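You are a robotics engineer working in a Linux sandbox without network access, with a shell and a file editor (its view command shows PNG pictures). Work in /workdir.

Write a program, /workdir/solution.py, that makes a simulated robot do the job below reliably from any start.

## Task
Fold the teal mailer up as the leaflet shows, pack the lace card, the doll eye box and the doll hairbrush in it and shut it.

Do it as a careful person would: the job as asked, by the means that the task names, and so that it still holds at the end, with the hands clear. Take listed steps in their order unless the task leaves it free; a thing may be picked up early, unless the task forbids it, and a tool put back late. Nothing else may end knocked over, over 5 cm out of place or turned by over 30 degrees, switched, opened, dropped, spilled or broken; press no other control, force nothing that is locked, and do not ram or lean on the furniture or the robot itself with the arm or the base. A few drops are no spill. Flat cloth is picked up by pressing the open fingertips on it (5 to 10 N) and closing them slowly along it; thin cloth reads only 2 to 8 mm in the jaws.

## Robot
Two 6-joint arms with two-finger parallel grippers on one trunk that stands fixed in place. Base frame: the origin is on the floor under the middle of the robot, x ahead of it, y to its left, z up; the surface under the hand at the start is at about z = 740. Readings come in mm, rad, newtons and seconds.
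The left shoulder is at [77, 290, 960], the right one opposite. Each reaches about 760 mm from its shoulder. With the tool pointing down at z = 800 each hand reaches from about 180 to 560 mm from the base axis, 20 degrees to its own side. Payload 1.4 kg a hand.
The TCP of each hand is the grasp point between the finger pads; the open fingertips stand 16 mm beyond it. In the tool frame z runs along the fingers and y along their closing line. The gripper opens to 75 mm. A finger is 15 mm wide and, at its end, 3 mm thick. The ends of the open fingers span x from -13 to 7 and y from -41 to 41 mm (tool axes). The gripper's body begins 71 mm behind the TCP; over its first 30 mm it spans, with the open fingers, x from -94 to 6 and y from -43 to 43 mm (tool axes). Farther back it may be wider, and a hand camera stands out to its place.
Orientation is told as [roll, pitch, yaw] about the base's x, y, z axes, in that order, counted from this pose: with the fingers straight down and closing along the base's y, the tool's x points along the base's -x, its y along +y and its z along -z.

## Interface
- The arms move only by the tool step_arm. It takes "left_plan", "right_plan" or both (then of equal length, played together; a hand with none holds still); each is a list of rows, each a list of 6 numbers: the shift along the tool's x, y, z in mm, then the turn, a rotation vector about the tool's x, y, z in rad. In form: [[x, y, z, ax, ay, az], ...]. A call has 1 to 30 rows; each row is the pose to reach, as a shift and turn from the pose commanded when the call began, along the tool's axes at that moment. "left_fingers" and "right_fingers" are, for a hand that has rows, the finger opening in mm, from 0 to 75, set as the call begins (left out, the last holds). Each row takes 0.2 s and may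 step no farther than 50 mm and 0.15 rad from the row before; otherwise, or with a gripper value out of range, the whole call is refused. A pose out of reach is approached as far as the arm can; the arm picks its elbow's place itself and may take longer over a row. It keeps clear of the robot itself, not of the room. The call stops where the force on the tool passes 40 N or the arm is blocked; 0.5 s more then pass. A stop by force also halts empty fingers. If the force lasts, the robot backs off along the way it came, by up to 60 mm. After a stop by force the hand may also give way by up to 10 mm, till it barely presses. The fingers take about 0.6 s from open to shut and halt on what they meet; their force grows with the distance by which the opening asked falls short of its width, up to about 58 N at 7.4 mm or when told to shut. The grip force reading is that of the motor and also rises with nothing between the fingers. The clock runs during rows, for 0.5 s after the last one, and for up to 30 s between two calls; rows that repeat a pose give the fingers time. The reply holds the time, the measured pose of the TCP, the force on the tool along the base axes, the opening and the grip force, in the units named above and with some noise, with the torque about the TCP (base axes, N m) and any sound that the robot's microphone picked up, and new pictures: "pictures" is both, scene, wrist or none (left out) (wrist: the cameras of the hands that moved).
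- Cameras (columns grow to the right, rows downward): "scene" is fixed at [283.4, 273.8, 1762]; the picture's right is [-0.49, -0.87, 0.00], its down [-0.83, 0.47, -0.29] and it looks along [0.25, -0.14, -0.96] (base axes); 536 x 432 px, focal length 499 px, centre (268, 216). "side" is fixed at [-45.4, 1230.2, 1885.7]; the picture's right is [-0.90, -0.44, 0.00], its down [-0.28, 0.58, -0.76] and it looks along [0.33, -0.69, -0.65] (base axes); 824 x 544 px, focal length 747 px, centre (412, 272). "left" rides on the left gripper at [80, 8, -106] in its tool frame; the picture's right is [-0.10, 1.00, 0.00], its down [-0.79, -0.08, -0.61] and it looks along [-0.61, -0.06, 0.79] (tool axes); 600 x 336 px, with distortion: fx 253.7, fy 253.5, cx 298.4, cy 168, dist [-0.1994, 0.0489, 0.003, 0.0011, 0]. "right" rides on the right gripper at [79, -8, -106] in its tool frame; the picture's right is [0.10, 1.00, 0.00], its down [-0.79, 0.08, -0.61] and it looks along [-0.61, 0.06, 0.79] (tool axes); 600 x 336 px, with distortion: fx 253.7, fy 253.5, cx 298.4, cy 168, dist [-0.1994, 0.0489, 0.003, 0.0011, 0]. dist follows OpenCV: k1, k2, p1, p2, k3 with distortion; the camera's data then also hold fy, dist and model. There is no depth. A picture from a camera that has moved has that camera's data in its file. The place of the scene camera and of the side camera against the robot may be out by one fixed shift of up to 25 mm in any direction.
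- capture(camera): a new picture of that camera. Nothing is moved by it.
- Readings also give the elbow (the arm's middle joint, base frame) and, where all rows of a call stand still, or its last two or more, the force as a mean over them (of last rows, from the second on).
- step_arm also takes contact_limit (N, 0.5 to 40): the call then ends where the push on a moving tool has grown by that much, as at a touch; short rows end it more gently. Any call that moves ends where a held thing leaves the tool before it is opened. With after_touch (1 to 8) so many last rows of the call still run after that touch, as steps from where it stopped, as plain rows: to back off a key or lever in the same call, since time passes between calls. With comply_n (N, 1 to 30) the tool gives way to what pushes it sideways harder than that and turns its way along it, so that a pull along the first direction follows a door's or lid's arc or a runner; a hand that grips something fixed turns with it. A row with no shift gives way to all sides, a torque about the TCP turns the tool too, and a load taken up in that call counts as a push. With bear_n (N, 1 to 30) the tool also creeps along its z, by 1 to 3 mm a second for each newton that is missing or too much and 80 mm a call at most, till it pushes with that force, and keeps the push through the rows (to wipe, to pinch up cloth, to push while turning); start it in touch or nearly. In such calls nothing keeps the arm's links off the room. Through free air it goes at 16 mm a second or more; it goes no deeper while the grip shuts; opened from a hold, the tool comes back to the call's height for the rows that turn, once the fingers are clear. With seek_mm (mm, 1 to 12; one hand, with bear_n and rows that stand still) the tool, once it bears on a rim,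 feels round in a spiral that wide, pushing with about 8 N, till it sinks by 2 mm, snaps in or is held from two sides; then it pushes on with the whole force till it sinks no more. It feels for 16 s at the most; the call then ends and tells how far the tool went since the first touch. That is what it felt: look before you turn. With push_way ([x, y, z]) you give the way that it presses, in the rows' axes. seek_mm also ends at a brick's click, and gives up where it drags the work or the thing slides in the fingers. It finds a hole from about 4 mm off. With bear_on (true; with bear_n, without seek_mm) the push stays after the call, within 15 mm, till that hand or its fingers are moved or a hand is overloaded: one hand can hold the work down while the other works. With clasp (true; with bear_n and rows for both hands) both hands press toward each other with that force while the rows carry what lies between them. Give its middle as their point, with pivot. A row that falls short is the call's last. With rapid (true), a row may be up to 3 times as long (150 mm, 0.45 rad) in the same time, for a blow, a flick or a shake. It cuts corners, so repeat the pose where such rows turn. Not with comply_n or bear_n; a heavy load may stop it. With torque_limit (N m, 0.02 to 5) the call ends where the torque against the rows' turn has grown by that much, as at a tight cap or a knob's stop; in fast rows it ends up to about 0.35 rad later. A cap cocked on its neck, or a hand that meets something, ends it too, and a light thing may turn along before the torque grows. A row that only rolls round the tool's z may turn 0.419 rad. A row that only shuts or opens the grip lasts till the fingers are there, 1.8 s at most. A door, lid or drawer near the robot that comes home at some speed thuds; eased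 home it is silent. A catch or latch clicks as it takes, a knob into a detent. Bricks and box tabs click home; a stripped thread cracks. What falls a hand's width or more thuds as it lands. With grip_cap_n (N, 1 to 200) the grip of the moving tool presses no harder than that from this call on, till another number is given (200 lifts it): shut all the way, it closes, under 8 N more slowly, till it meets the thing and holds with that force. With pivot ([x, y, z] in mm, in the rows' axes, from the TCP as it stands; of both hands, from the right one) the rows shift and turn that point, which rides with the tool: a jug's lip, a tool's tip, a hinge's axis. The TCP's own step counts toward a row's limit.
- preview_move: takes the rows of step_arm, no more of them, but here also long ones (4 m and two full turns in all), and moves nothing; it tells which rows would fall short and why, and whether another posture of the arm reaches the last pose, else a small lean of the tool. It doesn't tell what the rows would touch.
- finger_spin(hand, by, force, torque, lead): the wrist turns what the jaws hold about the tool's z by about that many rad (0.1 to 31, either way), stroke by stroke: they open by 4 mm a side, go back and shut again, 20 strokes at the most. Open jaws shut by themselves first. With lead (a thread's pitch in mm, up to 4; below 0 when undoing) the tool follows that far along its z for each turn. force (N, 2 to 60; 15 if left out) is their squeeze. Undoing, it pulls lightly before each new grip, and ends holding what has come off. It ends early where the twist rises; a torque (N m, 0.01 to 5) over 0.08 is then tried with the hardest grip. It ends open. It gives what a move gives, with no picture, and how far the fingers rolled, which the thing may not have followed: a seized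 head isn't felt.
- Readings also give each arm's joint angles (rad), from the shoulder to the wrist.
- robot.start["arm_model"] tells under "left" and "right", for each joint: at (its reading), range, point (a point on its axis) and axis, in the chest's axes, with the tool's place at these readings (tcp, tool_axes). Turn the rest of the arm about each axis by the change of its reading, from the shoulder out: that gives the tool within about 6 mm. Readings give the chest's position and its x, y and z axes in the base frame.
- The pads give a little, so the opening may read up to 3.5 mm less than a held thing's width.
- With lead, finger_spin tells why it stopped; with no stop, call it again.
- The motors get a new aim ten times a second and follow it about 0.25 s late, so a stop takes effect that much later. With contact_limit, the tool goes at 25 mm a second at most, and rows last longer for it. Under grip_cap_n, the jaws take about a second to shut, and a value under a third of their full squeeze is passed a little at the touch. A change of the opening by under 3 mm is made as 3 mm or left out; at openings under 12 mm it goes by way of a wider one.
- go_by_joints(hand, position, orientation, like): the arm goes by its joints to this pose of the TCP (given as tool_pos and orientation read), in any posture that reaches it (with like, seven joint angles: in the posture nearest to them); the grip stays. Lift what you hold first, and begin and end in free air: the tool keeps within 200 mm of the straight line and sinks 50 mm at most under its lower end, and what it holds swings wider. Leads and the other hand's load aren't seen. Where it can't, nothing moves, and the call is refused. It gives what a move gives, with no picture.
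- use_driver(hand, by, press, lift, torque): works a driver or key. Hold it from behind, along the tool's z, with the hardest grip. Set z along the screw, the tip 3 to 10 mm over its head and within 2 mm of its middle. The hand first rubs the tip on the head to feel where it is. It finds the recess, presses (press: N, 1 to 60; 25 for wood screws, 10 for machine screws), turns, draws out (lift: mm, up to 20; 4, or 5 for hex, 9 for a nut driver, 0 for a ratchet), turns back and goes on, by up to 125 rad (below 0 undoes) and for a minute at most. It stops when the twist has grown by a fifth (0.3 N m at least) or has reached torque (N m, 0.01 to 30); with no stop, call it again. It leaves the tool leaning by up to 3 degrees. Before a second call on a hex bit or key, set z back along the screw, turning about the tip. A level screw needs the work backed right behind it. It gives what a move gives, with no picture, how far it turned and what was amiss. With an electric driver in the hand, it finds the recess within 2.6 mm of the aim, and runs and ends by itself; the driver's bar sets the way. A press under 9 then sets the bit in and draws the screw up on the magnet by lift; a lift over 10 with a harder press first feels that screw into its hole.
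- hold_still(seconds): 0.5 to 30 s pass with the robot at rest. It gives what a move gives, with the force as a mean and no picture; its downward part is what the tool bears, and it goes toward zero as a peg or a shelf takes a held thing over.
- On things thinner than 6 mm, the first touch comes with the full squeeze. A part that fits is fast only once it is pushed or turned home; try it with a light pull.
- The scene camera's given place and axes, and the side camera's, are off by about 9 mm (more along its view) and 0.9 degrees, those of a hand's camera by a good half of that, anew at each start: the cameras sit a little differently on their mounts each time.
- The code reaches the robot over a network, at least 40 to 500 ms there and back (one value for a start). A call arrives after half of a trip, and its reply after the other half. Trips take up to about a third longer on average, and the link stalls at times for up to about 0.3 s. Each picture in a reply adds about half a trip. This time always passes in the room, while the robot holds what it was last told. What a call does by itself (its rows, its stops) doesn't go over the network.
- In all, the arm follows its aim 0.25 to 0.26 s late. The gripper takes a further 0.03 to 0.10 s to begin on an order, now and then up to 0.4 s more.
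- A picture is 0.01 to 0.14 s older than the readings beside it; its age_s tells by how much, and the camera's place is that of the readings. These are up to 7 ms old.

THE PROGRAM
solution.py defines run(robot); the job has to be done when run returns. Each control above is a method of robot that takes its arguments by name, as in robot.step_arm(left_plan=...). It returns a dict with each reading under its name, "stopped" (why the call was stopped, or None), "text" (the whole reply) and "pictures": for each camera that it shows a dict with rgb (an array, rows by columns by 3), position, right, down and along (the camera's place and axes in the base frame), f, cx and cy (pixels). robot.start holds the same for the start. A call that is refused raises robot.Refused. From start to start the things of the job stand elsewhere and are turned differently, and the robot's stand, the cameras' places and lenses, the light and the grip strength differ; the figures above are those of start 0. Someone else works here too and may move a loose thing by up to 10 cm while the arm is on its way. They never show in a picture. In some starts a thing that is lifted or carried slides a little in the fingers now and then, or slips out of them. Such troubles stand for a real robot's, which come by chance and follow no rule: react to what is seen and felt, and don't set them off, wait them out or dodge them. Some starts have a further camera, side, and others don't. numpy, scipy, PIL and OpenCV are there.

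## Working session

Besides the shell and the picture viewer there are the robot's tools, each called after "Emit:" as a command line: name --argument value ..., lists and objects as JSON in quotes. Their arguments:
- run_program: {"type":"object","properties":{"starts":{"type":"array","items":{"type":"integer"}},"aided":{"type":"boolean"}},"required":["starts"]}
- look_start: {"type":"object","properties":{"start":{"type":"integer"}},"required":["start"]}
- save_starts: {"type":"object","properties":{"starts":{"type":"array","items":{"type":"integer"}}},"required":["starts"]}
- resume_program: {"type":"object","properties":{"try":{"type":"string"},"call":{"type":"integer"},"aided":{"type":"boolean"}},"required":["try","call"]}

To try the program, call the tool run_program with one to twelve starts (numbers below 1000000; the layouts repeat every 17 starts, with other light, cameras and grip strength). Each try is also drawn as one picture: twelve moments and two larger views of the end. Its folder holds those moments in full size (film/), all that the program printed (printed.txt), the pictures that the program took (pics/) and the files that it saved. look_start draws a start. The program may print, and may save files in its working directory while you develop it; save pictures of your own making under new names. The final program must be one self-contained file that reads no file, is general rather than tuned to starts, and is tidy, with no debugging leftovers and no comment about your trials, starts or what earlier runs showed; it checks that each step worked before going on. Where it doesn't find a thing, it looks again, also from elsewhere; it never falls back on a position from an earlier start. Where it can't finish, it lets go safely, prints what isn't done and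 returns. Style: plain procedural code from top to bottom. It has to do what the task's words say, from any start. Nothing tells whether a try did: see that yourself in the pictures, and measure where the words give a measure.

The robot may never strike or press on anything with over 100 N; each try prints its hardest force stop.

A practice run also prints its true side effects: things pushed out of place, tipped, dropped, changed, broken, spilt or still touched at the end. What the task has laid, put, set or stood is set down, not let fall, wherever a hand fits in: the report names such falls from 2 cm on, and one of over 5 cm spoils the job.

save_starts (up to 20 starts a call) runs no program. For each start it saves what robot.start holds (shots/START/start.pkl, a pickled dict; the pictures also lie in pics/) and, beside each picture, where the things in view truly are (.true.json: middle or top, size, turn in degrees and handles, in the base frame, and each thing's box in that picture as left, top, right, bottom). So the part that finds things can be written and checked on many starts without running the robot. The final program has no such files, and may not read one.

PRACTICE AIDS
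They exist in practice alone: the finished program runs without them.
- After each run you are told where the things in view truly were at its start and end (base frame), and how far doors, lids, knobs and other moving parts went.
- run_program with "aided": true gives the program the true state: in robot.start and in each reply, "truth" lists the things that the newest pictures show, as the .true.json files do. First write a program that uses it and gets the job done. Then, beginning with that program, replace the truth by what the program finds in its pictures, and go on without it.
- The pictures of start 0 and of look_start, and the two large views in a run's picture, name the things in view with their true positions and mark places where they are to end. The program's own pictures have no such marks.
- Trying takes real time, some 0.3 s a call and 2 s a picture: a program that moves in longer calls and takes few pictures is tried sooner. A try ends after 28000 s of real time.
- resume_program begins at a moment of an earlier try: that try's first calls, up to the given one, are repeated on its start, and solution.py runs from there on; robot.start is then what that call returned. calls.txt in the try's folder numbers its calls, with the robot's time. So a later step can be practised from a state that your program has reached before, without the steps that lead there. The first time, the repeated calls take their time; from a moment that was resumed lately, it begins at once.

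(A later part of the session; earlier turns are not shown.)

```bash
cd /workdir && wc -l src/*.py dev/*.py && ls runs | tail -5
```

```text
   86 src/a_math.py
  235 src/b_arm.py
   89 src/c_mailer.py
  219 src/d_vision.py
   33 src/d_vision2.py
   56 src/e_start.py
  160 src/f_hand.py
  148 src/g_fold.py
   66 src/h_walls.py
  119 src/i_sides.py
   37 dev/bot.py
    3 dev/cr.py
   20 dev/e1.py
    5 dev/e10.py
    6 dev/e11.py
   11 dev/e12.py
   17 dev/e13.py
    8 dev/e14.py
    6 dev/e15.py
    9 dev/e2.py
   12 dev/e3.py
   17 dev/e4.py
   25 dev/e5.py
   13 dev/e6.py
   22 dev/e7.py
   21 dev/e8.py
    9 dev/e9.py
   67 dev/fit0.py
   30 dev/fit1.py
   64 dev/fit2.py
   54 dev/harness.py
   43 dev/kin.py
    8 dev/lg.py
   82 dev/off.py
   15 dev/show.py
   32 dev/util.py
 1847 total
038_start5
039_start5
040_start5
041_start5
042_start5
```

```bash
cd /workdir && cat src/a_math.py src/b_arm.py src/c_mailer.py
```

```text
"""Folds a roll-end mailer with two arms, packs three things in it and shuts it.

Lengths are in mm and poses are 4 x 4 matrices in the world frame, in which the table top is z = TABLE.
"""
from types import SimpleNamespace

import cv2
import numpy as np
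from scipy.ndimage import map_coordinates
from scipy.sparse.csgraph import dijkstra
from scipy.spatial.distance import cdist
from scipy.spatial.transform import Rotation

TABLE = 740.0
HANDS = ("left", "right")
S = SimpleNamespace()


class Trouble(Exception):
    """A step has failed for good."""


# ---------------------------------------------------------------- geometry

DOWN = np.diag([-1.0, 1.0, -1.0])
UP = np.array([0.0, 0.0, 1.0])


def vec(*x):
    return np.array(x[0] if len(x) == 1 else x, float)


def unit(v):
    v = np.asarray(v, float)
    return v / (np.linalg.norm(v, axis=-1, keepdims=True) + 1e-12)


def turn(rotvec):
    return cv2.Rodrigues(np.asarray(rotvec, float))[0]


def rotvec_of(R):
    return Rotation.from_matrix(R).as_rotvec()


def frame(R, p):
    M = np.eye(4)
    M[:3, :3], M[:3, 3] = R, p
    return M


def inverse(M):
    return frame(M[:3, :3].T, -M[:3, :3].T @ M[:3, 3])


def apply(M, X):
    return np.asarray(X, float) @ M[:3, :3].T + M[:3, 3]


def nudge(x):
    """The pose of a shift x[:3] and a turn x[3:6]."""
    return frame(turn(x[3:6]), x[:3])


def twist_of(M):
    return np.r_[M[:3, 3], rotvec_of(M[:3, :3])]


def on_table(x, y, yaw, z=TABLE):
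    return frame(turn([0, 0, yaw]), [x, y, z])


def squared_up(R):
    u, _, v = np.linalg.svd(R)
    return u @ v


def wrap(angle, period=2 * np.pi):
    return (angle + period / 2) % period - period / 2


def jacobian(f, x, steps):
    r = f(x)
    return r, np.stack([(f(x + np.eye(len(x))[i] * s) - r) / s for i, s in enumerate(steps)], 1)


# ---------------------------------------------------------------- the arms' model

JOINTS = [0, 1, 3, 4, 5, 6]
CHEST = vec(0, 0, 960)
TIP = vec(-0.7, 0, 16)
STIFFNESS = vec(80, 80, 80, 10, 10, 10)
FRICTION = vec(4, 14.5, 11, 9, 7, 8) / 1000
# What is estimated for an arm, as (expected, spread): joint offsets, flex under weight (rad per N m),
# backlash, the place of its base and the place of its camera on the mount.
ARM_GUESS = np.r_[np.zeros(6), vec(0, 0.75, 2.5, 9, 9, 0) / 1000, vec(3, 1.2, 1, 0.8, 1.6, 0.7) / 1000, np.zeros(12)]
ARM_SPREAD = np.r_[vec(10, 15, 15, 20, 25, 45) / 1000, vec(0.01, 0.5, 1, 3, 5, 0.01) / 1000, np.full(6, 0.001),
                   [1, 1, 1, 0.002, 0.002, 0.002], [4, 4, 8, 0.007, 0.007, 0.007]]


def read_pose(reply, hand):
    return frame(Rotation.from_euler("xyz", reply[hand + "_orientation"]).as_matrix() @ DOWN, reply[hand + "_tool_pos"])


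def camera_pose(picture):
    return frame(squared_up(vec([picture["right"], picture["down"], picture["along"]]).T), picture["position"])


def make_arm(start, hand):
    model = start["arm_model"][hand]
    arm = SimpleNamespace(
        at=vec(model["at"])[JOINTS], limits=vec(model["range"])[JOINTS], axes=unit(vec(model["axis"])[JOINTS]),
        points=vec(model["point"])[JOINTS] + CHEST, home=frame(squared_up(vec(model["tool_axes"]).T), model["tcp"] + CHEST),
        mount=inverse(read_pose(start, hand)) @ camera_pose(start["pictures"][hand]),
        errors=ARM_GUESS.copy(), commanded=read_pose(start, hand), opening=start[hand + "_grip_width"])
    arm.q, arm.aim, arm.way, arm.push = arm.at.copy(), arm.at.copy(), np.zeros(6), np.zeros(3)
    arm.extra, arm.contact = np.zeros(3), TIP
    return arm


def forward(arm, q):
    """The TCP's pose as the motors read it, with each joint's axis and a point on it."""
    M, axes, points = np.eye(4), np.zeros((6, 3)), np.zeros((6, 3))
    for i in range(6):
        axes[i], points[i] = M[:3, :3] @ arm.axes[i], M[:3, :3] @ arm.points[i] + M[:3, 3]
        R = turn(arm.axes[i] * (q[i] - arm.at[i]))
        M = M @ frame(R, arm.points[i] - R @ arm.points[i])
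    return M @ arm.home, axes, points


def solve_joints(arm, goal, q):
    """Joint angles near q for a pose as the motors read it, and how far they miss it."""
    weights, q = vec(1, 1, 1, 200, 200, 200), np.array(q)
    for _ in range(60):
        M, axes, points = forward(arm, q)
        miss = np.r_[goal[:3, 3] - M[:3, 3], rotvec_of(goal[:3, :3] @ M[:3, :3].T)] * weights
        if np.linalg.norm(miss) < 0.02:
            break
        Jm = np.vstack([np.cross(axes, M[:3, 3] - points).T, axes.T]) * weights[:, None]
        step = np.linalg.solve(Jm.T @ Jm + 20 * np.eye(6), Jm.T @ miss)
        q = np.clip(q + step * min(1, 0.4 / (abs(step).max() + 1e-12)), *arm.limits.T)
    return q, np.linalg.norm(miss)


def weight_torques(arm, q):
    M, axes, points = forward(arm, q)
    links = [(1.47, 2, points[1:3].mean(0)), (0.98, 3, points[2:4].mean(0)), (0.47, 4, points[3:5].mean(0)),
             (0.4, 5, points[5]), (0.7, 6, apply(M, [-44, 0, -90]))]
    lever = np.stack([axes[:, 1], -axes[:, 0], np.zeros(6)], 1)
    torques = np.zeros(6)
    for mass, n, middle in links:
        torques[:n] += 9.81e-3 * mass * ((middle - points[:n]) * lever[:n]).sum(1)
    return torques


def base_pose(arm, errors, stand):
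    foot = frame(np.eye(3), arm.points[0])
    chest = frame(np.eye(3), CHEST)
    return chest @ nudge(stand) @ inverse(chest) @ foot @ nudge(errors[18:24]) @ inverse(foot)


def link_angles(errors, q, way, torques):
    return q + errors[:6] + errors[6:12] * torques - errors[12:18] * way


def true_pose(hand):
    """Where the TCP really is, by the last readings."""
    arm = S.arms[hand]
    q = link_angles(arm.errors, arm.q, arm.way, weight_torques(arm, arm.q))
    return base_pose(arm, arm.errors, S.stand) @ forward(arm, q)[0]


def true_mount(arm):
    return arm.mount @ nudge(arm.errors[24:30])


def motor_angles(hand, goal, near):
    """The motor angles, backlash aside, that bring the TCP to a true pose, and how far they miss it."""
    arm = S.arms[hand]
    q, miss = solve_joints(arm, inverse(base_pose(arm, arm.errors, S.stand)) @ goal, near + arm.errors[:6])
    q = q - arm.errors[:6] - arm.errors[6:12] * weight_torques(arm, q)
    return q, miss + 200 * np.abs(q - np.clip(q, *arm.limits.T)).sum()


# ---------------------------------------------------------------- moving

def call(name, **arguments):
    """Runs a control of the robot and keeps its readings."""
    reply = getattr(S.robot, name)(**arguments)
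    if "left_tool_pos" in reply:
        S.reply = reply
        for hand, arm in S.arms.items():
            arm.q = solve_joints(arm, read_pose(reply, hand), vec(reply[hand + "_joint angles"])[JOINTS])[0]
            arm.way = np.clip((arm.aim - arm.q) / (0.5 * FRICTION), -1, 1)
    return reply


def between(A, B, step, angle=0.1):
    """Even poses from A (left out) to B."""
    w, d = rotvec_of(B[:3, :3] @ A[:3, :3].T), B[:3, 3] - A[:3, 3]
    n = int(max(1, np.ceil(np.linalg.norm(d) / step), np.ceil(np.linalg.norm(w) / angle)))
    return [frame(turn(w * i / n) @ A[:3, :3], A[:3, 3] + d * i / n) for i in range(1, n + 1)]


def send(aims, fingers=None, **options):
    """Plays lists of motor aims, one list a hand, in as many calls as they need."""
    count = max(len(a) for a in aims.values())
    poses = {hand: [] for hand in aims}
    for i in range(count):
        legs = {hand: (poses[hand][-1] if poses[hand] else S.arms[hand].commanded,
                       forward(S.arms[hand], a[min(i, len(a) - 1)])[0]) for hand, a in aims.items()}
        n = max(len(between(A, B, 48, 0.145)) for A, B in legs.values())
        for hand, (A, B) in legs.items():
            w, d = rotvec_of(B[:3, :3] @ A[:3, :3].T), B[:3, 3] - A[:3, 3]
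            poses[hand] += [frame(turn(w * k / n) @ A[:3, :3], A[:3, 3] + d * k / n) for k in range(1, n + 1)]
    for first in range(0, len(next(iter(poses.values()))), 30):
        arguments = dict(options)
        for hand in aims:
            arm, part = S.arms[hand], poses[hand][first:first + 30]
            arguments[hand + "_plan"] = [twist_of(inverse(arm.commanded) @ P).tolist() for P in part]
            arm.commanded, arm.aim = part[-1], solve_joints(arm, part[-1], aims[hand][-1])[0]
            if fingers and fingers.get(hand) is not None:
                arguments[hand + "_fingers"] = arm.opening = float(fingers[hand])
        reply = call("step_arm", **arguments)
        if reply["stopped"]:
            for hand, arm in S.arms.items():
                arm.commanded, arm.aim = read_pose(reply, hand), arm.q.copy()
            break
        for hand in aims:
            if f"{hand} hand out of reach" in reply["text"]:
                jump(hand, true_pose(hand))
                raise Trouble(f"the {hand} arm was held back")
    return reply


def aims_along(hand, path, pushes):
    """Motor aims that lead the TCP through true poses in spite of friction and backlash, exerting these forces."""
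    arm = S.arms[hand]
    lash = arm.errors[12:18]
    before, way, aims = arm.q - lash * arm.way, arm.way.copy(), []
    for pose, force in zip(path, pushes):
        q, miss = motor_angles(hand, pose, before)
        if miss > 3:
            raise Trouble(f"the {hand} hand cannot reach {pose[:3, 3].round()}")
        way = np.clip(way + (q - before) / 0.0012, -1, 1)
        M, axes, points = forward(arm, q)
        torques = np.cross(axes, apply(M, arm.contact) - points) @ force / 1000
        aims.append(np.clip(q + way * (FRICTION + lash) + torques / STIFFNESS, *arm.limits.T))
        before = q
    arm.goal, arm.push = path[-1], pushes[-1]
    return aims


def rows_to(hand, poses, step, push):
    """Poses and forces, row by row, of straight lines through poses; push (N) is one force for all or one for each."""
    arm, path, pushes = S.arms[hand], [], []
    last, last_force = arm.goal, arm.push
    for pose, force in zip(poses, np.broadcast_to(np.zeros(3) if push is None else push, (len(poses), 3))):
        leg = between(last, pose, step, min(0.13, 0.03 + step / 200))
        leg += [pose] * (int(np.linalg.norm(force - last_force) / 2) - len(leg))
        path += leg
        pushes += list(np.linspace(last_force, force, len(leg) + 1)[1:])
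        last, last_force = pose, force
    return path, pushes


def follow(hand, poses, step=20, fingers=None, push=None, rest=1, **options):
    """Moves in straight lines through true poses, step mm to a row."""
    path, pushes = rows_to(hand, poses, step, push)
    return send({hand: aims_along(hand, path + path[-1:] * rest, pushes + pushes[-1:] * rest)}, {hand: fingers}, **options)


def settle(hand, within=0.8):
    """Works off what is left between the hand and its goal in free air."""
    arm = S.arms[hand]
    for _ in range(4):
        if np.linalg.norm(true_pose(hand)[:3, 3] - arm.goal[:3, 3]) < within:
            break
        short = motor_angles(hand, arm.goal, arm.q)[0] - (arm.q - arm.errors[12:18] * arm.way)
        pushing = np.sign(short) * (arm.aim - arm.q) > 0.5 * FRICTION
        aim = np.where(pushing, arm.aim + short, arm.q + short + 0.85 * np.sign(short) * FRICTION)
        send({hand: [np.where(abs(short) > 0.001, aim, arm.aim)] * 2})


def jump(hand, pose):
    """Goes to a true pose by the joints, which also makes the commanded pose known."""
    arm = S.arms[hand]
    q = motor_angles(hand, pose, arm.q)[0]
    arm.commanded, arm.aim, arm.goal = forward(arm, q)[0], q, pose
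    angles = Rotation.from_matrix(arm.commanded[:3, :3] @ DOWN).as_euler("xyz")
    return call("go_by_joints", hand=hand, position=arm.commanded[:3, 3].tolist(), orientation=angles.tolist(),
                like=np.insert(q, 2, 0).tolist())




def felt(hand):
    """The force (N) that the fingertips exert, from how far the joints trail their aims."""
    arm = S.arms[hand]
    M, axes, points = forward(arm, arm.q)
    levers = np.cross(axes, apply(M, TIP) - points) / 1000 / (STIFFNESS * FRICTION)[:, None]
    return np.linalg.lstsq(levers, (arm.aim - arm.q) / FRICTION, rcond=None)[0]


def fingertip(hand):
    return apply(true_pose(hand), TIP)


def guide(hand, poses, axes, pushes, most, step=8, fingers=None):
    """Leads the fingertips through poses against a load, pushing harder where they trail.

    The pushes expected and the most that is added to them (N) are given along each pose's own axes.
    """
    arm, count = S.arms[hand], len(poses)
    for pose, R, push in zip(poses, np.broadcast_to(axes, (count, 3, 3)), np.broadcast_to(pushes, (count, 3))):
        follow(hand, [pose], step=step, fingers=fingers, push=R @ (push + arm.extra), rest=0)
        M, joints, points = forward(arm, arm.q)
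        levers = np.cross(joints, apply(M, TIP) - points)
        give = levers.T @ (levers / STIFFNESS[:, None]) / 1000
        more = 0.7 * np.linalg.solve(give + 1.5 * np.eye(3), apply(pose, TIP) - fingertip(hand))
        arm.extra = np.clip(arm.extra + R.T @ more, -vec(most), most)
# ---------------------------------------------------------------- the mailer's model
# The mailer's frame lies on the table under the middle of its floor: u runs to the lid, v to the left.

CARD = 2.8
HALF_DEPTH, HALF_WIDTH, WALL = 61.5, 98.0, 73.0
SIDES = {"left": 1, "right": -1}


def make_panels():
    """Each panel as it lies in the flat blank: its parent, a point on its crease, its way from there, its outline."""
    def both(half):
        return half + [(u, -v) for u, v in half[::-1]]

    ear = [(62.8, 94.5), (131.7, 94.5), (129.5, 127), (115.8, 151.5), (68, 151.5), (63.5, 149)]
    rows = [("floor", None, (0, 0), (1, 0), both([(-61.5, 98), (61.5, 98)])),
            ("front", "floor", (-61.5, 0), (-1, 0), both([(-61.5, 94.5), (-133.8, 94.5), (-133.8, 11), (-127, 8), (-123, 2)])),
            ("back", "floor", (61.5, 0), (1, 0), both([(61.5, 94.5), (134.5, 94.5)])),
            ("lid", "back", (134.5, 0), (1, 0), both([(134.5, 87), (253, 87)])),
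            ("tuck", "lid", (253, 0), (1, 0), both([(253, 81.8), (300.4, 81.6), (312.5, 76.1), (318.8, 64.2)]))]
    sided = [("front ear", "front", 94.5, [(-u, v) for u, v in ear]), ("back ear", "back", 94.5, ear),
             ("wing", "lid", 87, [(135.5, 87), (246, 87), (223.7, 149.9), (186.8, 149.9), (169.8, 138.1), (153.1, 123.1), (142, 107.4)]),
             ("outer", "floor", 98, [(-62.3, 98), (62.3, 98), (62.3, 171), (-62.3, 171)]),
             ("top", "{} outer", 171, [(-58.5, 171), (58.5, 171), (58.2, 178), (-58.2, 178)]),
             ("inner", "{} top", 178, [(-58.2, 178), (58.2, 178), (55.2, 248.2), (-55.2, 248.2)])]
    for side, s in SIDES.items():
        rows += [(f"{side} {name}", parent.format(side), (0, s * crease), (0, s), [(u, s * v) for u, v in outline])
                 for name, parent, crease, outline in sided]
    panels = {}
    for name, parent, crease, way, outline in rows:
        outline = vec(outline)
        if cv2.contourArea(outline.astype(np.float32), True) < 0:
            outline = outline[::-1]
        panels[name] = SimpleNamespace(parent=parent, crease=vec(*crease, CARD / 2), axis=np.cross([*way, 0], UP), outline=outline)
    return panels


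PANELS = make_panels()
FOLDS = list(PANELS)[1:]


def make_mailer(x, y, yaw):
    return SimpleNamespace(place=vec(x, y, yaw), angles=dict.fromkeys(FOLDS, 0.0))


def panel_poses(mailer):
    """For each panel, the pose that takes its points in the flat blank to the world. Angles are in degrees."""
    poses = {"floor": on_table(*mailer.place)}
    for name in FOLDS:
        panel = PANELS[name]
        R = turn(panel.axis * np.radians(mailer.angles[name]))
        poses[name] = poses[panel.parent] @ frame(R, panel.crease - R @ panel.crease)
    return poses


def inside(outline, points):
    a, b = outline, np.roll(outline, -1, 0)
    x, y = points[:, :1], points[:, 1:2]
    crossing = (a[:, 1] > y) != (b[:, 1] > y)
    return (crossing & (x < a[:, 0] + (y - a[:, 1]) * (b[:, 0] - a[:, 0]) / (b[:, 1] - a[:, 1] + 1e-12))).sum(1) % 2 == 1


def make_rims():
    """Points along the panels' outlines: (panel's number, place, outward normal)."""
    rows = []
    for number, panel in enumerate(PANELS.values()):
        for a, b in zip(panel.outline, np.roll(panel.outline, -1, 0)):
            length, (du, dv) = np.linalg.norm(b - a), unit(b - a)
            if length > 10:
                rows += [(number, *(a + (b - a) * t / length), 0, dv, -du, 0) for t in np.linspace(3, length - 3, int(length / 5))]
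    rows = vec(rows)
    return rows[:, 0].astype(int), rows[:, 1:4], rows[:, 4:7]


RIM_PANEL, RIM_POINT, RIM_NORMAL = make_rims()


def ray_hits(poses, eye, points):
    """For rays from the eye through the points: the share of the way at which each meets each panel (else inf)."""
    shares = np.full((len(points), len(PANELS)), np.inf)
    for number, (name, panel) in enumerate(PANELS.items()):
        back = inverse(poses[name])
        e, p = apply(back, eye), apply(back, points)
        face = CARD if e[2] > CARD / 2 else 0.0
        share = (e[2] - face) / (e[2] - p[:, 2] + 1e-12)
        hit = (share > 0) & inside(panel.outline, e + share[:, None] * (p - e))
        shares[hit, number] = share[hit]
    return shares
```

```bash
cd /workdir && cat src/d_vision.py src/d_vision2.py src/e_start.py
```

```text
# ---------------------------------------------------------------- seeing

# A finger's edges as its camera sees them (tool frame, y from the finger's inner face).
FINGER_CORNERS = vec([[9.32, 2.24, 8.31], [9.34, 7.37, -20.41], [9.78, 21.58, -48.43],
                      [10.83, -0.86, 12.37], [-2.44, -1.52, 10.53], [-43.19, 0.97, -34.16]])


def project(picture, camera, points):
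    local = (np.asarray(points, float) - camera[:3, 3]) @ camera[:3, :3]
    depth = np.maximum(local[..., 2], 1e-3)
    x, y = np.clip(local[..., 0] / depth, -9, 9), np.clip(local[..., 1] / depth, -9, 9)
    if "dist" in picture:
        k1, k2, p1, p2, k3 = picture["dist"]
        r = x * x + y * y
        grow = 1 + r * (k1 + r * (k2 + r * k3))
        x, y = x * grow + 2 * p1 * x * y + p2 * (r + 2 * x * x), y * grow + p1 * (r + 2 * y * y) + 2 * p2 * x * y
    return np.stack([picture["f"] * x + picture["cx"], picture.get("fy", picture["f"]) * y + picture["cy"]], -1)


def take_view(name):
    """A new picture, with what is known of its camera's place."""
    view = SimpleNamespace(name=name, picture=call("capture", camera=name)["pictures"][name])
    rgb = view.picture["rgb"].astype(np.float32)
    view.teal, view.bright = (rgb[..., 1] + rgb[..., 2]) / 2 - rgb[..., 0], rgb[..., 1]
    if name in HANDS:
        arm = S.arms[name]
        view.q, view.way, view.opening = arm.q.copy(), arm.way.copy(), S.reply[name + "_grip_width"]
        view.torques = weight_torques(arm, arm.q)
        view.camera = true_pose(name) @ true_mount(arm)
    else:
        view.camera = S.fixed_cameras.setdefault(name, camera_pose(view.picture))
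    return view


def from_above(view, image, corner, size, z=TABLE, pitch=2.0):
    """An image of the view laid on a level plane; its rows run along x and its columns along y from the corner."""
    x, y = np.meshgrid(*[corner[i] + np.arange(0, size[i], pitch) for i in (0, 1)], indexing="ij")
    pixels = project(view.picture, view.camera, np.stack([x, y, np.full_like(x, z)], -1)).astype(np.float32)
    return cv2.remap(image, pixels[..., 0], pixels[..., 1], cv2.INTER_LINEAR)


def profiles(image, pixels, normals, reach):
    offsets = np.arange(-reach - 5, reach + 5.01, 0.5)
    at = pixels[:, None] + offsets[None, :, None] * normals[:, None]
    return offsets, map_coordinates(image, [at[..., 1], at[..., 0]], order=1, cval=np.nan)


def step_place(offsets, values, best):
    """The middle of the fall in each profile around its sample number best + 10."""
    falls, rows, near = np.nan_to_num(values[:, :-2] - values[:, 2:]), np.arange(len(best)), np.arange(-4, 5)
    weights = np.clip(falls[rows[:, None], best[:, None] + 9 + near], 0, None)
    weights = np.clip(weights - 0.3 * weights.max(1, keepdims=True), 0, None)
    return offsets[best + 10] + 0.5 * (weights @ near) / (weights.sum(1) + 1e-9)


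def picture_normals(view, camera, points, tangents, outward):
    pixels = project(view.picture, camera, points)
    along = unit(project(view.picture, camera, points + 0.3 * tangents) - pixels)
    normals = np.c_[along[:, 1], -along[:, 0]]
    return pixels, normals * np.sign(((project(view.picture, camera, points + 0.3 * outward) - pixels) * normals).sum(1))[:, None]


def find_rims(view, camera, mailer, reach):
    """Where the mailer's silhouette lies in a picture, within reach pixels of where the model has it."""
    poses, eye = panel_poses(mailer), camera[:3, 3]
    stack = vec(list(poses.values()))[RIM_PANEL]
    R, origin = stack[:, :3, :3], stack[:, :3, 3]
    flat = RIM_POINT + UP * CARD * (((eye - origin) * R[:, :, 2]).sum(1) > CARD / 2)[:, None]
    points, outward = np.einsum("nij,nj->ni", R, flat) + origin, np.einsum("nij,nj->ni", R, RIM_NORMAL)
    tangents, sight = np.cross(outward, R[:, :, 2]), points - eye
    across = unit(np.cross(tangents, sight))
    across *= np.sign((across * outward).sum(1))[:, None]
    pixel = np.linalg.norm(sight, axis=1, keepdims=True) / view.picture["f"]
    keep = (ray_hits(poses, eye, points - 0.3 * outward).min(1) > 0.985) & (unit(sight) @ camera[:3, 2] > 0.47)
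    keep &= abs((unit(sight) * R[:, :, 2]).sum(1)) > 0.12
    for gap in (1.0, 3.5):
        keep &= np.isinf(ray_hits(poses, eye, points + across * pixel * gap).min(1))
    pixels, normals = picture_normals(view, camera, points[keep], tangents[keep], outward[keep])
    offsets, teal = profiles(view.teal, pixels, normals, reach)
    bright = np.nan_to_num(profiles(view.bright, pixels, normals, reach)[1])
    fall = np.nan_to_num(teal[:, :-4] - teal[:, 4:], nan=-1)[:, 8:-8]
    inner, outer = teal[:, 5:-15], teal[:, 20:]
    fall[~((bright[:, 20:] > 62) & (outer < 0.45 * inner) & (inner > 0.22 * bright[:, 5:-15]))] = -1
    best = (fall / (1 + (offsets[10:-10] / (2 * reach)) ** 2)).argmax(1)
    found = fall[np.arange(len(best)), best] > 9
    seen = pixels + step_place(offsets, teal, best)[:, None] * normals
    return SimpleNamespace(panel=RIM_PANEL[keep][found], flat=flat[keep][found], seen=seen[found], normals=normals[found],
                           expected=RIM_PANEL[keep])


def rim_misses(view, camera, poses, rims):
    stack = poses[rims.panel]
    points = np.einsum("nij,nj->ni", stack[:, :3, :3], rims.flat) + stack[:, :3, 3]
    return ((project(view.picture, camera, points) - rims.seen) * rims.normals).sum(1)


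def fit_pose(pose, find, misses, spread, reaches):
    """Refines a camera's pose by edges; gives it with the information (inverse covariance) that the edges hold."""
    x, information, good = np.zeros(6), np.zeros((6, 6)), 0
    for reach in reaches:
        edges = find(pose @ nudge(x), reach)
        if len(edges.seen) < 12:
            return pose, np.zeros((6, 6)), 0
        for _ in range(4):
            r, Jm = jacobian(lambda y: misses(pose @ nudge(y), edges), x, spread * 1e-3)
            weights = 1 / (1 + (r / (reach / 7)) ** 2) / (reach / 4) ** 2
            information = Jm.T @ (Jm * weights[:, None])
            x = x - np.linalg.solve(information + np.diag(spread ** -2.0), Jm.T @ (weights * r) + x / spread ** 2)
        good = int((abs(r) < 0.6).sum())
    return pose @ nudge(x), information, good


def locate_camera(view, mailer, spread, reaches):
    poses = vec(list(panel_poses(mailer).values()))
    return fit_pose(view.camera, lambda camera, reach: find_rims(view, camera, mailer, reach),
                    lambda camera, rims: rim_misses(view, camera, poses, rims), spread, reaches)


def find_fingers(view, mount, reach):
    """Where the fingers' edges lie in a hand's picture, within reach pixels of where this mount has them."""
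    lines = [(0, 1, 8, (0, 1, 0)), (1, 2, 8, (0, 1, 0)), (0, 3, 1, (0, 0, 1))]
    if view.opening > 20:
        lines += [(3, 4, 3, (0, -1, 0)), (4, 5, 8, (0, -1, 0))]
    rows = []
    for a, b, count, outward in lines:
        along = FINGER_CORNERS[b] - FINGER_CORNERS[a]
        for t in np.linspace(0, 1, count + 2)[1:-1]:
            rows += [vec([FINGER_CORNERS[a] + t * along + (0, view.opening / 2, 0), unit(along), outward]) * (1, s, 1) for s in (-1, 1)]
    points, tangents, outward = vec(rows).transpose(1, 0, 2)
    pixels, normals = picture_normals(view, mount, points, tangents, outward)
    offsets, bright = profiles(view.bright, pixels, normals, reach)
    level = np.log(np.nan_to_num(bright) + 25)
    rise = np.where(bright[:, 6:-14] < 75, (level[:, 4:] - level[:, :-4])[:, 8:-8], 0)
    best = rise.argmax(1)
    found = rise[np.arange(len(best)), best] > 0.3
    seen = pixels + step_place(offsets, -bright, best)[:, None] * normals
    return SimpleNamespace(points=points[found], seen=seen[found], normals=normals[found])


def locate_mount(view):
    arm = S.arms[view.name]
    return fit_pose(true_mount(arm), lambda mount, reach: find_fingers(view, mount, reach),
                    lambda mount, e: ((project(view.picture, mount, e.points) - e.seen) * e.normals).sum(1),
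                    ARM_SPREAD[24:], (20, 12, 6, 3, 3))


def search_blank(views):
    """The place (x, y, yaw) at which the flat blank best covers the teal on the table, and the share covered."""
    corner, size, pitch = vec(-150, -800), (1400, 1600), 5.0
    teal = sum(from_above(v, (v.teal > 0.25 * v.bright + 4).astype(np.float32), corner, size, pitch=pitch) for v in views)
    score, best = np.where(teal > 0.5, 1.0, -0.15).astype(np.float32), (-np.inf, None)
    for yaw in np.radians(np.arange(-180, 180, 3)):
        shape = np.zeros((141, 141), np.float32)
        for panel in PANELS.values():
            cells = (panel.outline @ turn([0, 0, yaw])[:2, :2].T / pitch + 70)[:, ::-1]
            cv2.fillPoly(shape, [np.round(cells).astype(np.int32)], 1.0)
        rim = cv2.dilate(shape, np.ones((9, 9))) - shape
        _, value, _, (column, row) = cv2.minMaxLoc(cv2.matchTemplate(score, shape - rim, cv2.TM_CCORR) / shape.sum())
        if value > best[0]:
            best = value, vec(*(corner + pitch * (vec(row, column) + 70)), yaw)
    return best[1], best[0]


# ---------------------------------------------------------------- calibrating

STAND_SPREAD = vec(6, 6, 15, 0.02, 0.02, 0.01)
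FIXED_SPREAD = vec(18, 18, 25, 0.016, 0.016, 0.016)
POSE_NOISE = vec(0.3, 0.3, 0.3, 0.0012, 0.0012, 0.0012)


def whitener(information, noise):
    """A matrix that scales a pose's miss to unit spread, given the edges' information and the model's own noise."""
    covariance = np.linalg.inv(information + np.diag((300 * noise) ** -2.0)) + np.diag(noise ** 2)
    return np.linalg.cholesky(np.linalg.inv(covariance)).T


def add_sighting(view, wide):
    """Keeps where a hand's camera stood against the flat blank and against its own fingers."""
    spread = vec(12, 12, 12, 0.04, 0.04, 0.04) if wide else vec(5, 5, 5, 0.015, 0.015, 0.015)
    camera, information, good = locate_camera(view, S.mailer, spread, (36, 24, 14, 8, 4, 3, 3) if wide else (16, 8, 4, 3, 3))
    mount, mount_information, mount_good = locate_mount(view)
    if good < 60:
        return False
    S.sightings.append(SimpleNamespace(
        hand=view.name, q=view.q, way=view.way, torques=view.torques, stay=len(S.stays) - 1,
        camera=inverse(on_table(*S.mailer.place)) @ camera, white=whitener(information, POSE_NOISE),
        mount=mount, mount_white=whitener(mount_information * (mount_good > 20), 5 * POSE_NOISE)))
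    return True


def calibrate():
    """Fits both arms' errors, the stand's and the blank's places to all sightings so far."""
    def misses(x, sighting):
        arm = S.arms[sighting.hand]
        errors, stand, place = x[:30], x[30:36], x[36:]
        mount = arm.mount @ nudge(errors[24:])
        tool = base_pose(arm, errors, stand) @ forward(arm, link_angles(errors, sighting.q, sighting.way, sighting.torques))[0]
        return np.r_[sighting.white @ twist_of(inverse(on_table(*place) @ sighting.camera) @ tool @ mount),
                     sighting.mount_white @ twist_of(inverse(sighting.mount) @ mount)]

    x = np.r_[S.arms["left"].errors, S.arms["right"].errors, S.stand, np.ravel(S.stays)]
    guess = np.r_[ARM_GUESS, ARM_GUESS, np.zeros(6), np.ravel(S.stays)]
    spread = np.r_[ARM_SPREAD, ARM_SPREAD, STAND_SPREAD, [40, 40, 0.2] * len(S.stays)]
    for _ in range(3):
        normal, slope, sizes = np.diag(spread ** -2.0), (x - guess) / spread ** 2, []
        for sighting in S.sightings:
            used = np.r_[30 * HANDS.index(sighting.hand) + np.arange(30), 60:66, 66 + 3 * sighting.stay + np.arange(3)]
            r, Jm = jacobian(lambda y: misses(y, sighting), x[used], spread[used] * 1e-3)
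            weights = np.repeat([1 / (1 + (part ** 2).sum() / 40) for part in (r[:6], r[6:])], 6)
            normal[np.ix_(used, used)] += Jm.T @ (Jm * weights[:, None])
            slope[used] += Jm.T @ (weights * r)
            sizes.append((np.linalg.norm(r[:6]), np.linalg.norm(r[6:])))
        x = x - np.linalg.solve(normal, slope)
    S.arms["left"].errors, S.arms["right"].errors, S.stand = x[:30], x[30:60], x[60:66]
    S.stays = list(x[66:].reshape(-1, 3))
    S.mailer.place = S.stays[-1].copy()
    return vec(sizes)


# ---------------------------------------------------------------- following the mailer

VIEW_SPREAD = {True: vec(0.6, 0.6, 0.6, 0.002, 0.002, 0.002), False: vec(1.5, 1.5, 1.5, 0.0015, 0.0015, 0.0015)}


def fit_mailer(views, shift, folds, reaches):
    """Fits the mailer's place (off by about shift mm) and these folds (name: degrees of doubt) to its silhouette."""
    names, count = list(folds), 3 + len(folds)
    guess = np.r_[S.mailer.place, [S.mailer.angles[n] for n in names], np.zeros(6 * len(views))]
    spread = np.r_[shift, shift, shift / 150, list(folds.values()), np.ravel([VIEW_SPREAD[v.name in HANDS] for v in views])]

    def shaped(x):
        return SimpleNamespace(place=x[:3], angles={**S.mailer.angles, **dict(zip(names, x[3:count]))})

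    x = guess.copy()
    for reach in reaches:
        rims = [find_rims(v, v.camera @ nudge(x[count + 6 * i:][:6]), shaped(x), reach) for i, v in enumerate(views)]
        for _ in range(3):
            steps = spread * 1e-3
            poses = [vec(list(panel_poses(shaped(x + np.eye(len(x))[k] * steps[k] * (k < count))).values())) for k in range(count + 1)]
            normal, slope, good = np.diag(spread ** -2.0), (x - guess) / spread ** 2, np.zeros(len(PANELS))
            for i, (view, edges) in enumerate(zip(views, rims)):
                own = np.arange(6) + count + 6 * i
                r, camera_part = jacobian(lambda y: rim_misses(view, view.camera @ nudge(y), poses[-1], edges), x[own], steps[own])
                camera = view.camera @ nudge(x[own])
                Jm = np.column_stack([(rim_misses(view, camera, poses[k], edges) - r) / steps[k] for k in range(count)] + [camera_part])
                weights, used = 1 / (1 + (r / (reach / 7)) ** 2) / (reach / 3) ** 2, np.r_[:count, own]
                normal[np.ix_(used, used)] += Jm.T @ (Jm * weights[:, None])
                slope[used] += Jm.T @ (weights * r)
                good += np.bincount(edges.panel[abs(r) < 1], minlength=len(PANELS))
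            x = x - np.linalg.solve(normal, slope)
    S.mailer = shaped(x)
    return dict(zip(PANELS, good)), np.sqrt(np.diag(np.linalg.inv(normal)))[:count]
# ---------------------------------------------------------------- getting ready

PARKED = {hand: frame(turn([0, 0, 0.5 * s]) @ DOWN, [230, 430 * s, 1020]) for hand, s in SIDES.items()}


def begin(robot):
    S.robot, S.reply, S.stand = robot, robot.start, np.zeros(6)
    S.arms = {hand: make_arm(robot.start, hand) for hand in HANDS}
    S.fixed_cameras, S.sightings, S.stays, S.obstacles = {}, [], [], []
    for hand in HANDS:
        here = read_pose(robot.start, hand)
        jump(hand, frame(here[:3, :3], [*here[:2, 3], max(here[2, 3], 1000)]))
        follow(hand, [PARKED[hand]], step=45)


def viewpoints(hand, count, seed):
    """Varied poses of a hand from which its camera sees much of the blank, in a short order."""
    arm, random, chosen = S.arms[hand], np.random.default_rng(seed), []
    middle = apply(on_table(*S.mailer.place), [40, 0, 0])
    for _ in range(300 * count):
        place = middle + random.uniform((-130, -200, 70), (60, 200, 190))
        heading = np.arctan2(*(place - arm.points[0])[1::-1])
        R = turn([0, 0, heading + random.uniform(-1.6, 1.6)]) @ turn([*random.uniform(-0.6, 0.6, 2), 0]) @ DOWN
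        pose = frame(R, place)
        eye, sight = apply(pose, [80, 0, -106]), R @ vec(-0.4, 0, 0.9)
        if sight[2] > -0.65 or np.linalg.norm(eye + sight * (TABLE - eye[2]) / sight[2] - middle) > 110:
            continue
        if min(eye[0], place[0]) < 210 or place[0] > 560:
            continue
        q, miss = motor_angles(hand, pose, arm.q)
        if miss < 0.5 and min((q - arm.limits[:, 0]).min(), (arm.limits[:, 1] - q).min()) > 0.15:
            chosen.append((q, pose))
        if len(chosen) == count:
            break
    return sorted(chosen, key=lambda c: c[0][5])


def swing(hand, q, fingers=None):
    """Moves by the joints to these motor angles."""
    arm = S.arms[hand]
    n = int(np.ceil(max(abs(q - arm.q) / vec(0.08, 0.08, 0.08, 0.12, 0.12, 0.14)))) + 1
    send({hand: [arm.q + (q - arm.q) * min(i / n, 1) for i in range(1, n + 3)]}, {hand: fingers})
    arm.goal = true_pose(hand)


def learn_arm(hand, count, seed=0):
    """Looks at the flat blank from many poses and calibrates the arm by it."""
    for number, (q, _) in enumerate(viewpoints(hand, count, seed)):
        swing(hand, q, fingers=75 * (number % 2))
        call("hold_still", seconds=0.5)
        known = sum(s.hand == hand for s in S.sightings)
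        if add_sighting(take_view(hand), wide=known < 4) and known in (0, 1, 3):
            calibrate()
    return calibrate()
```

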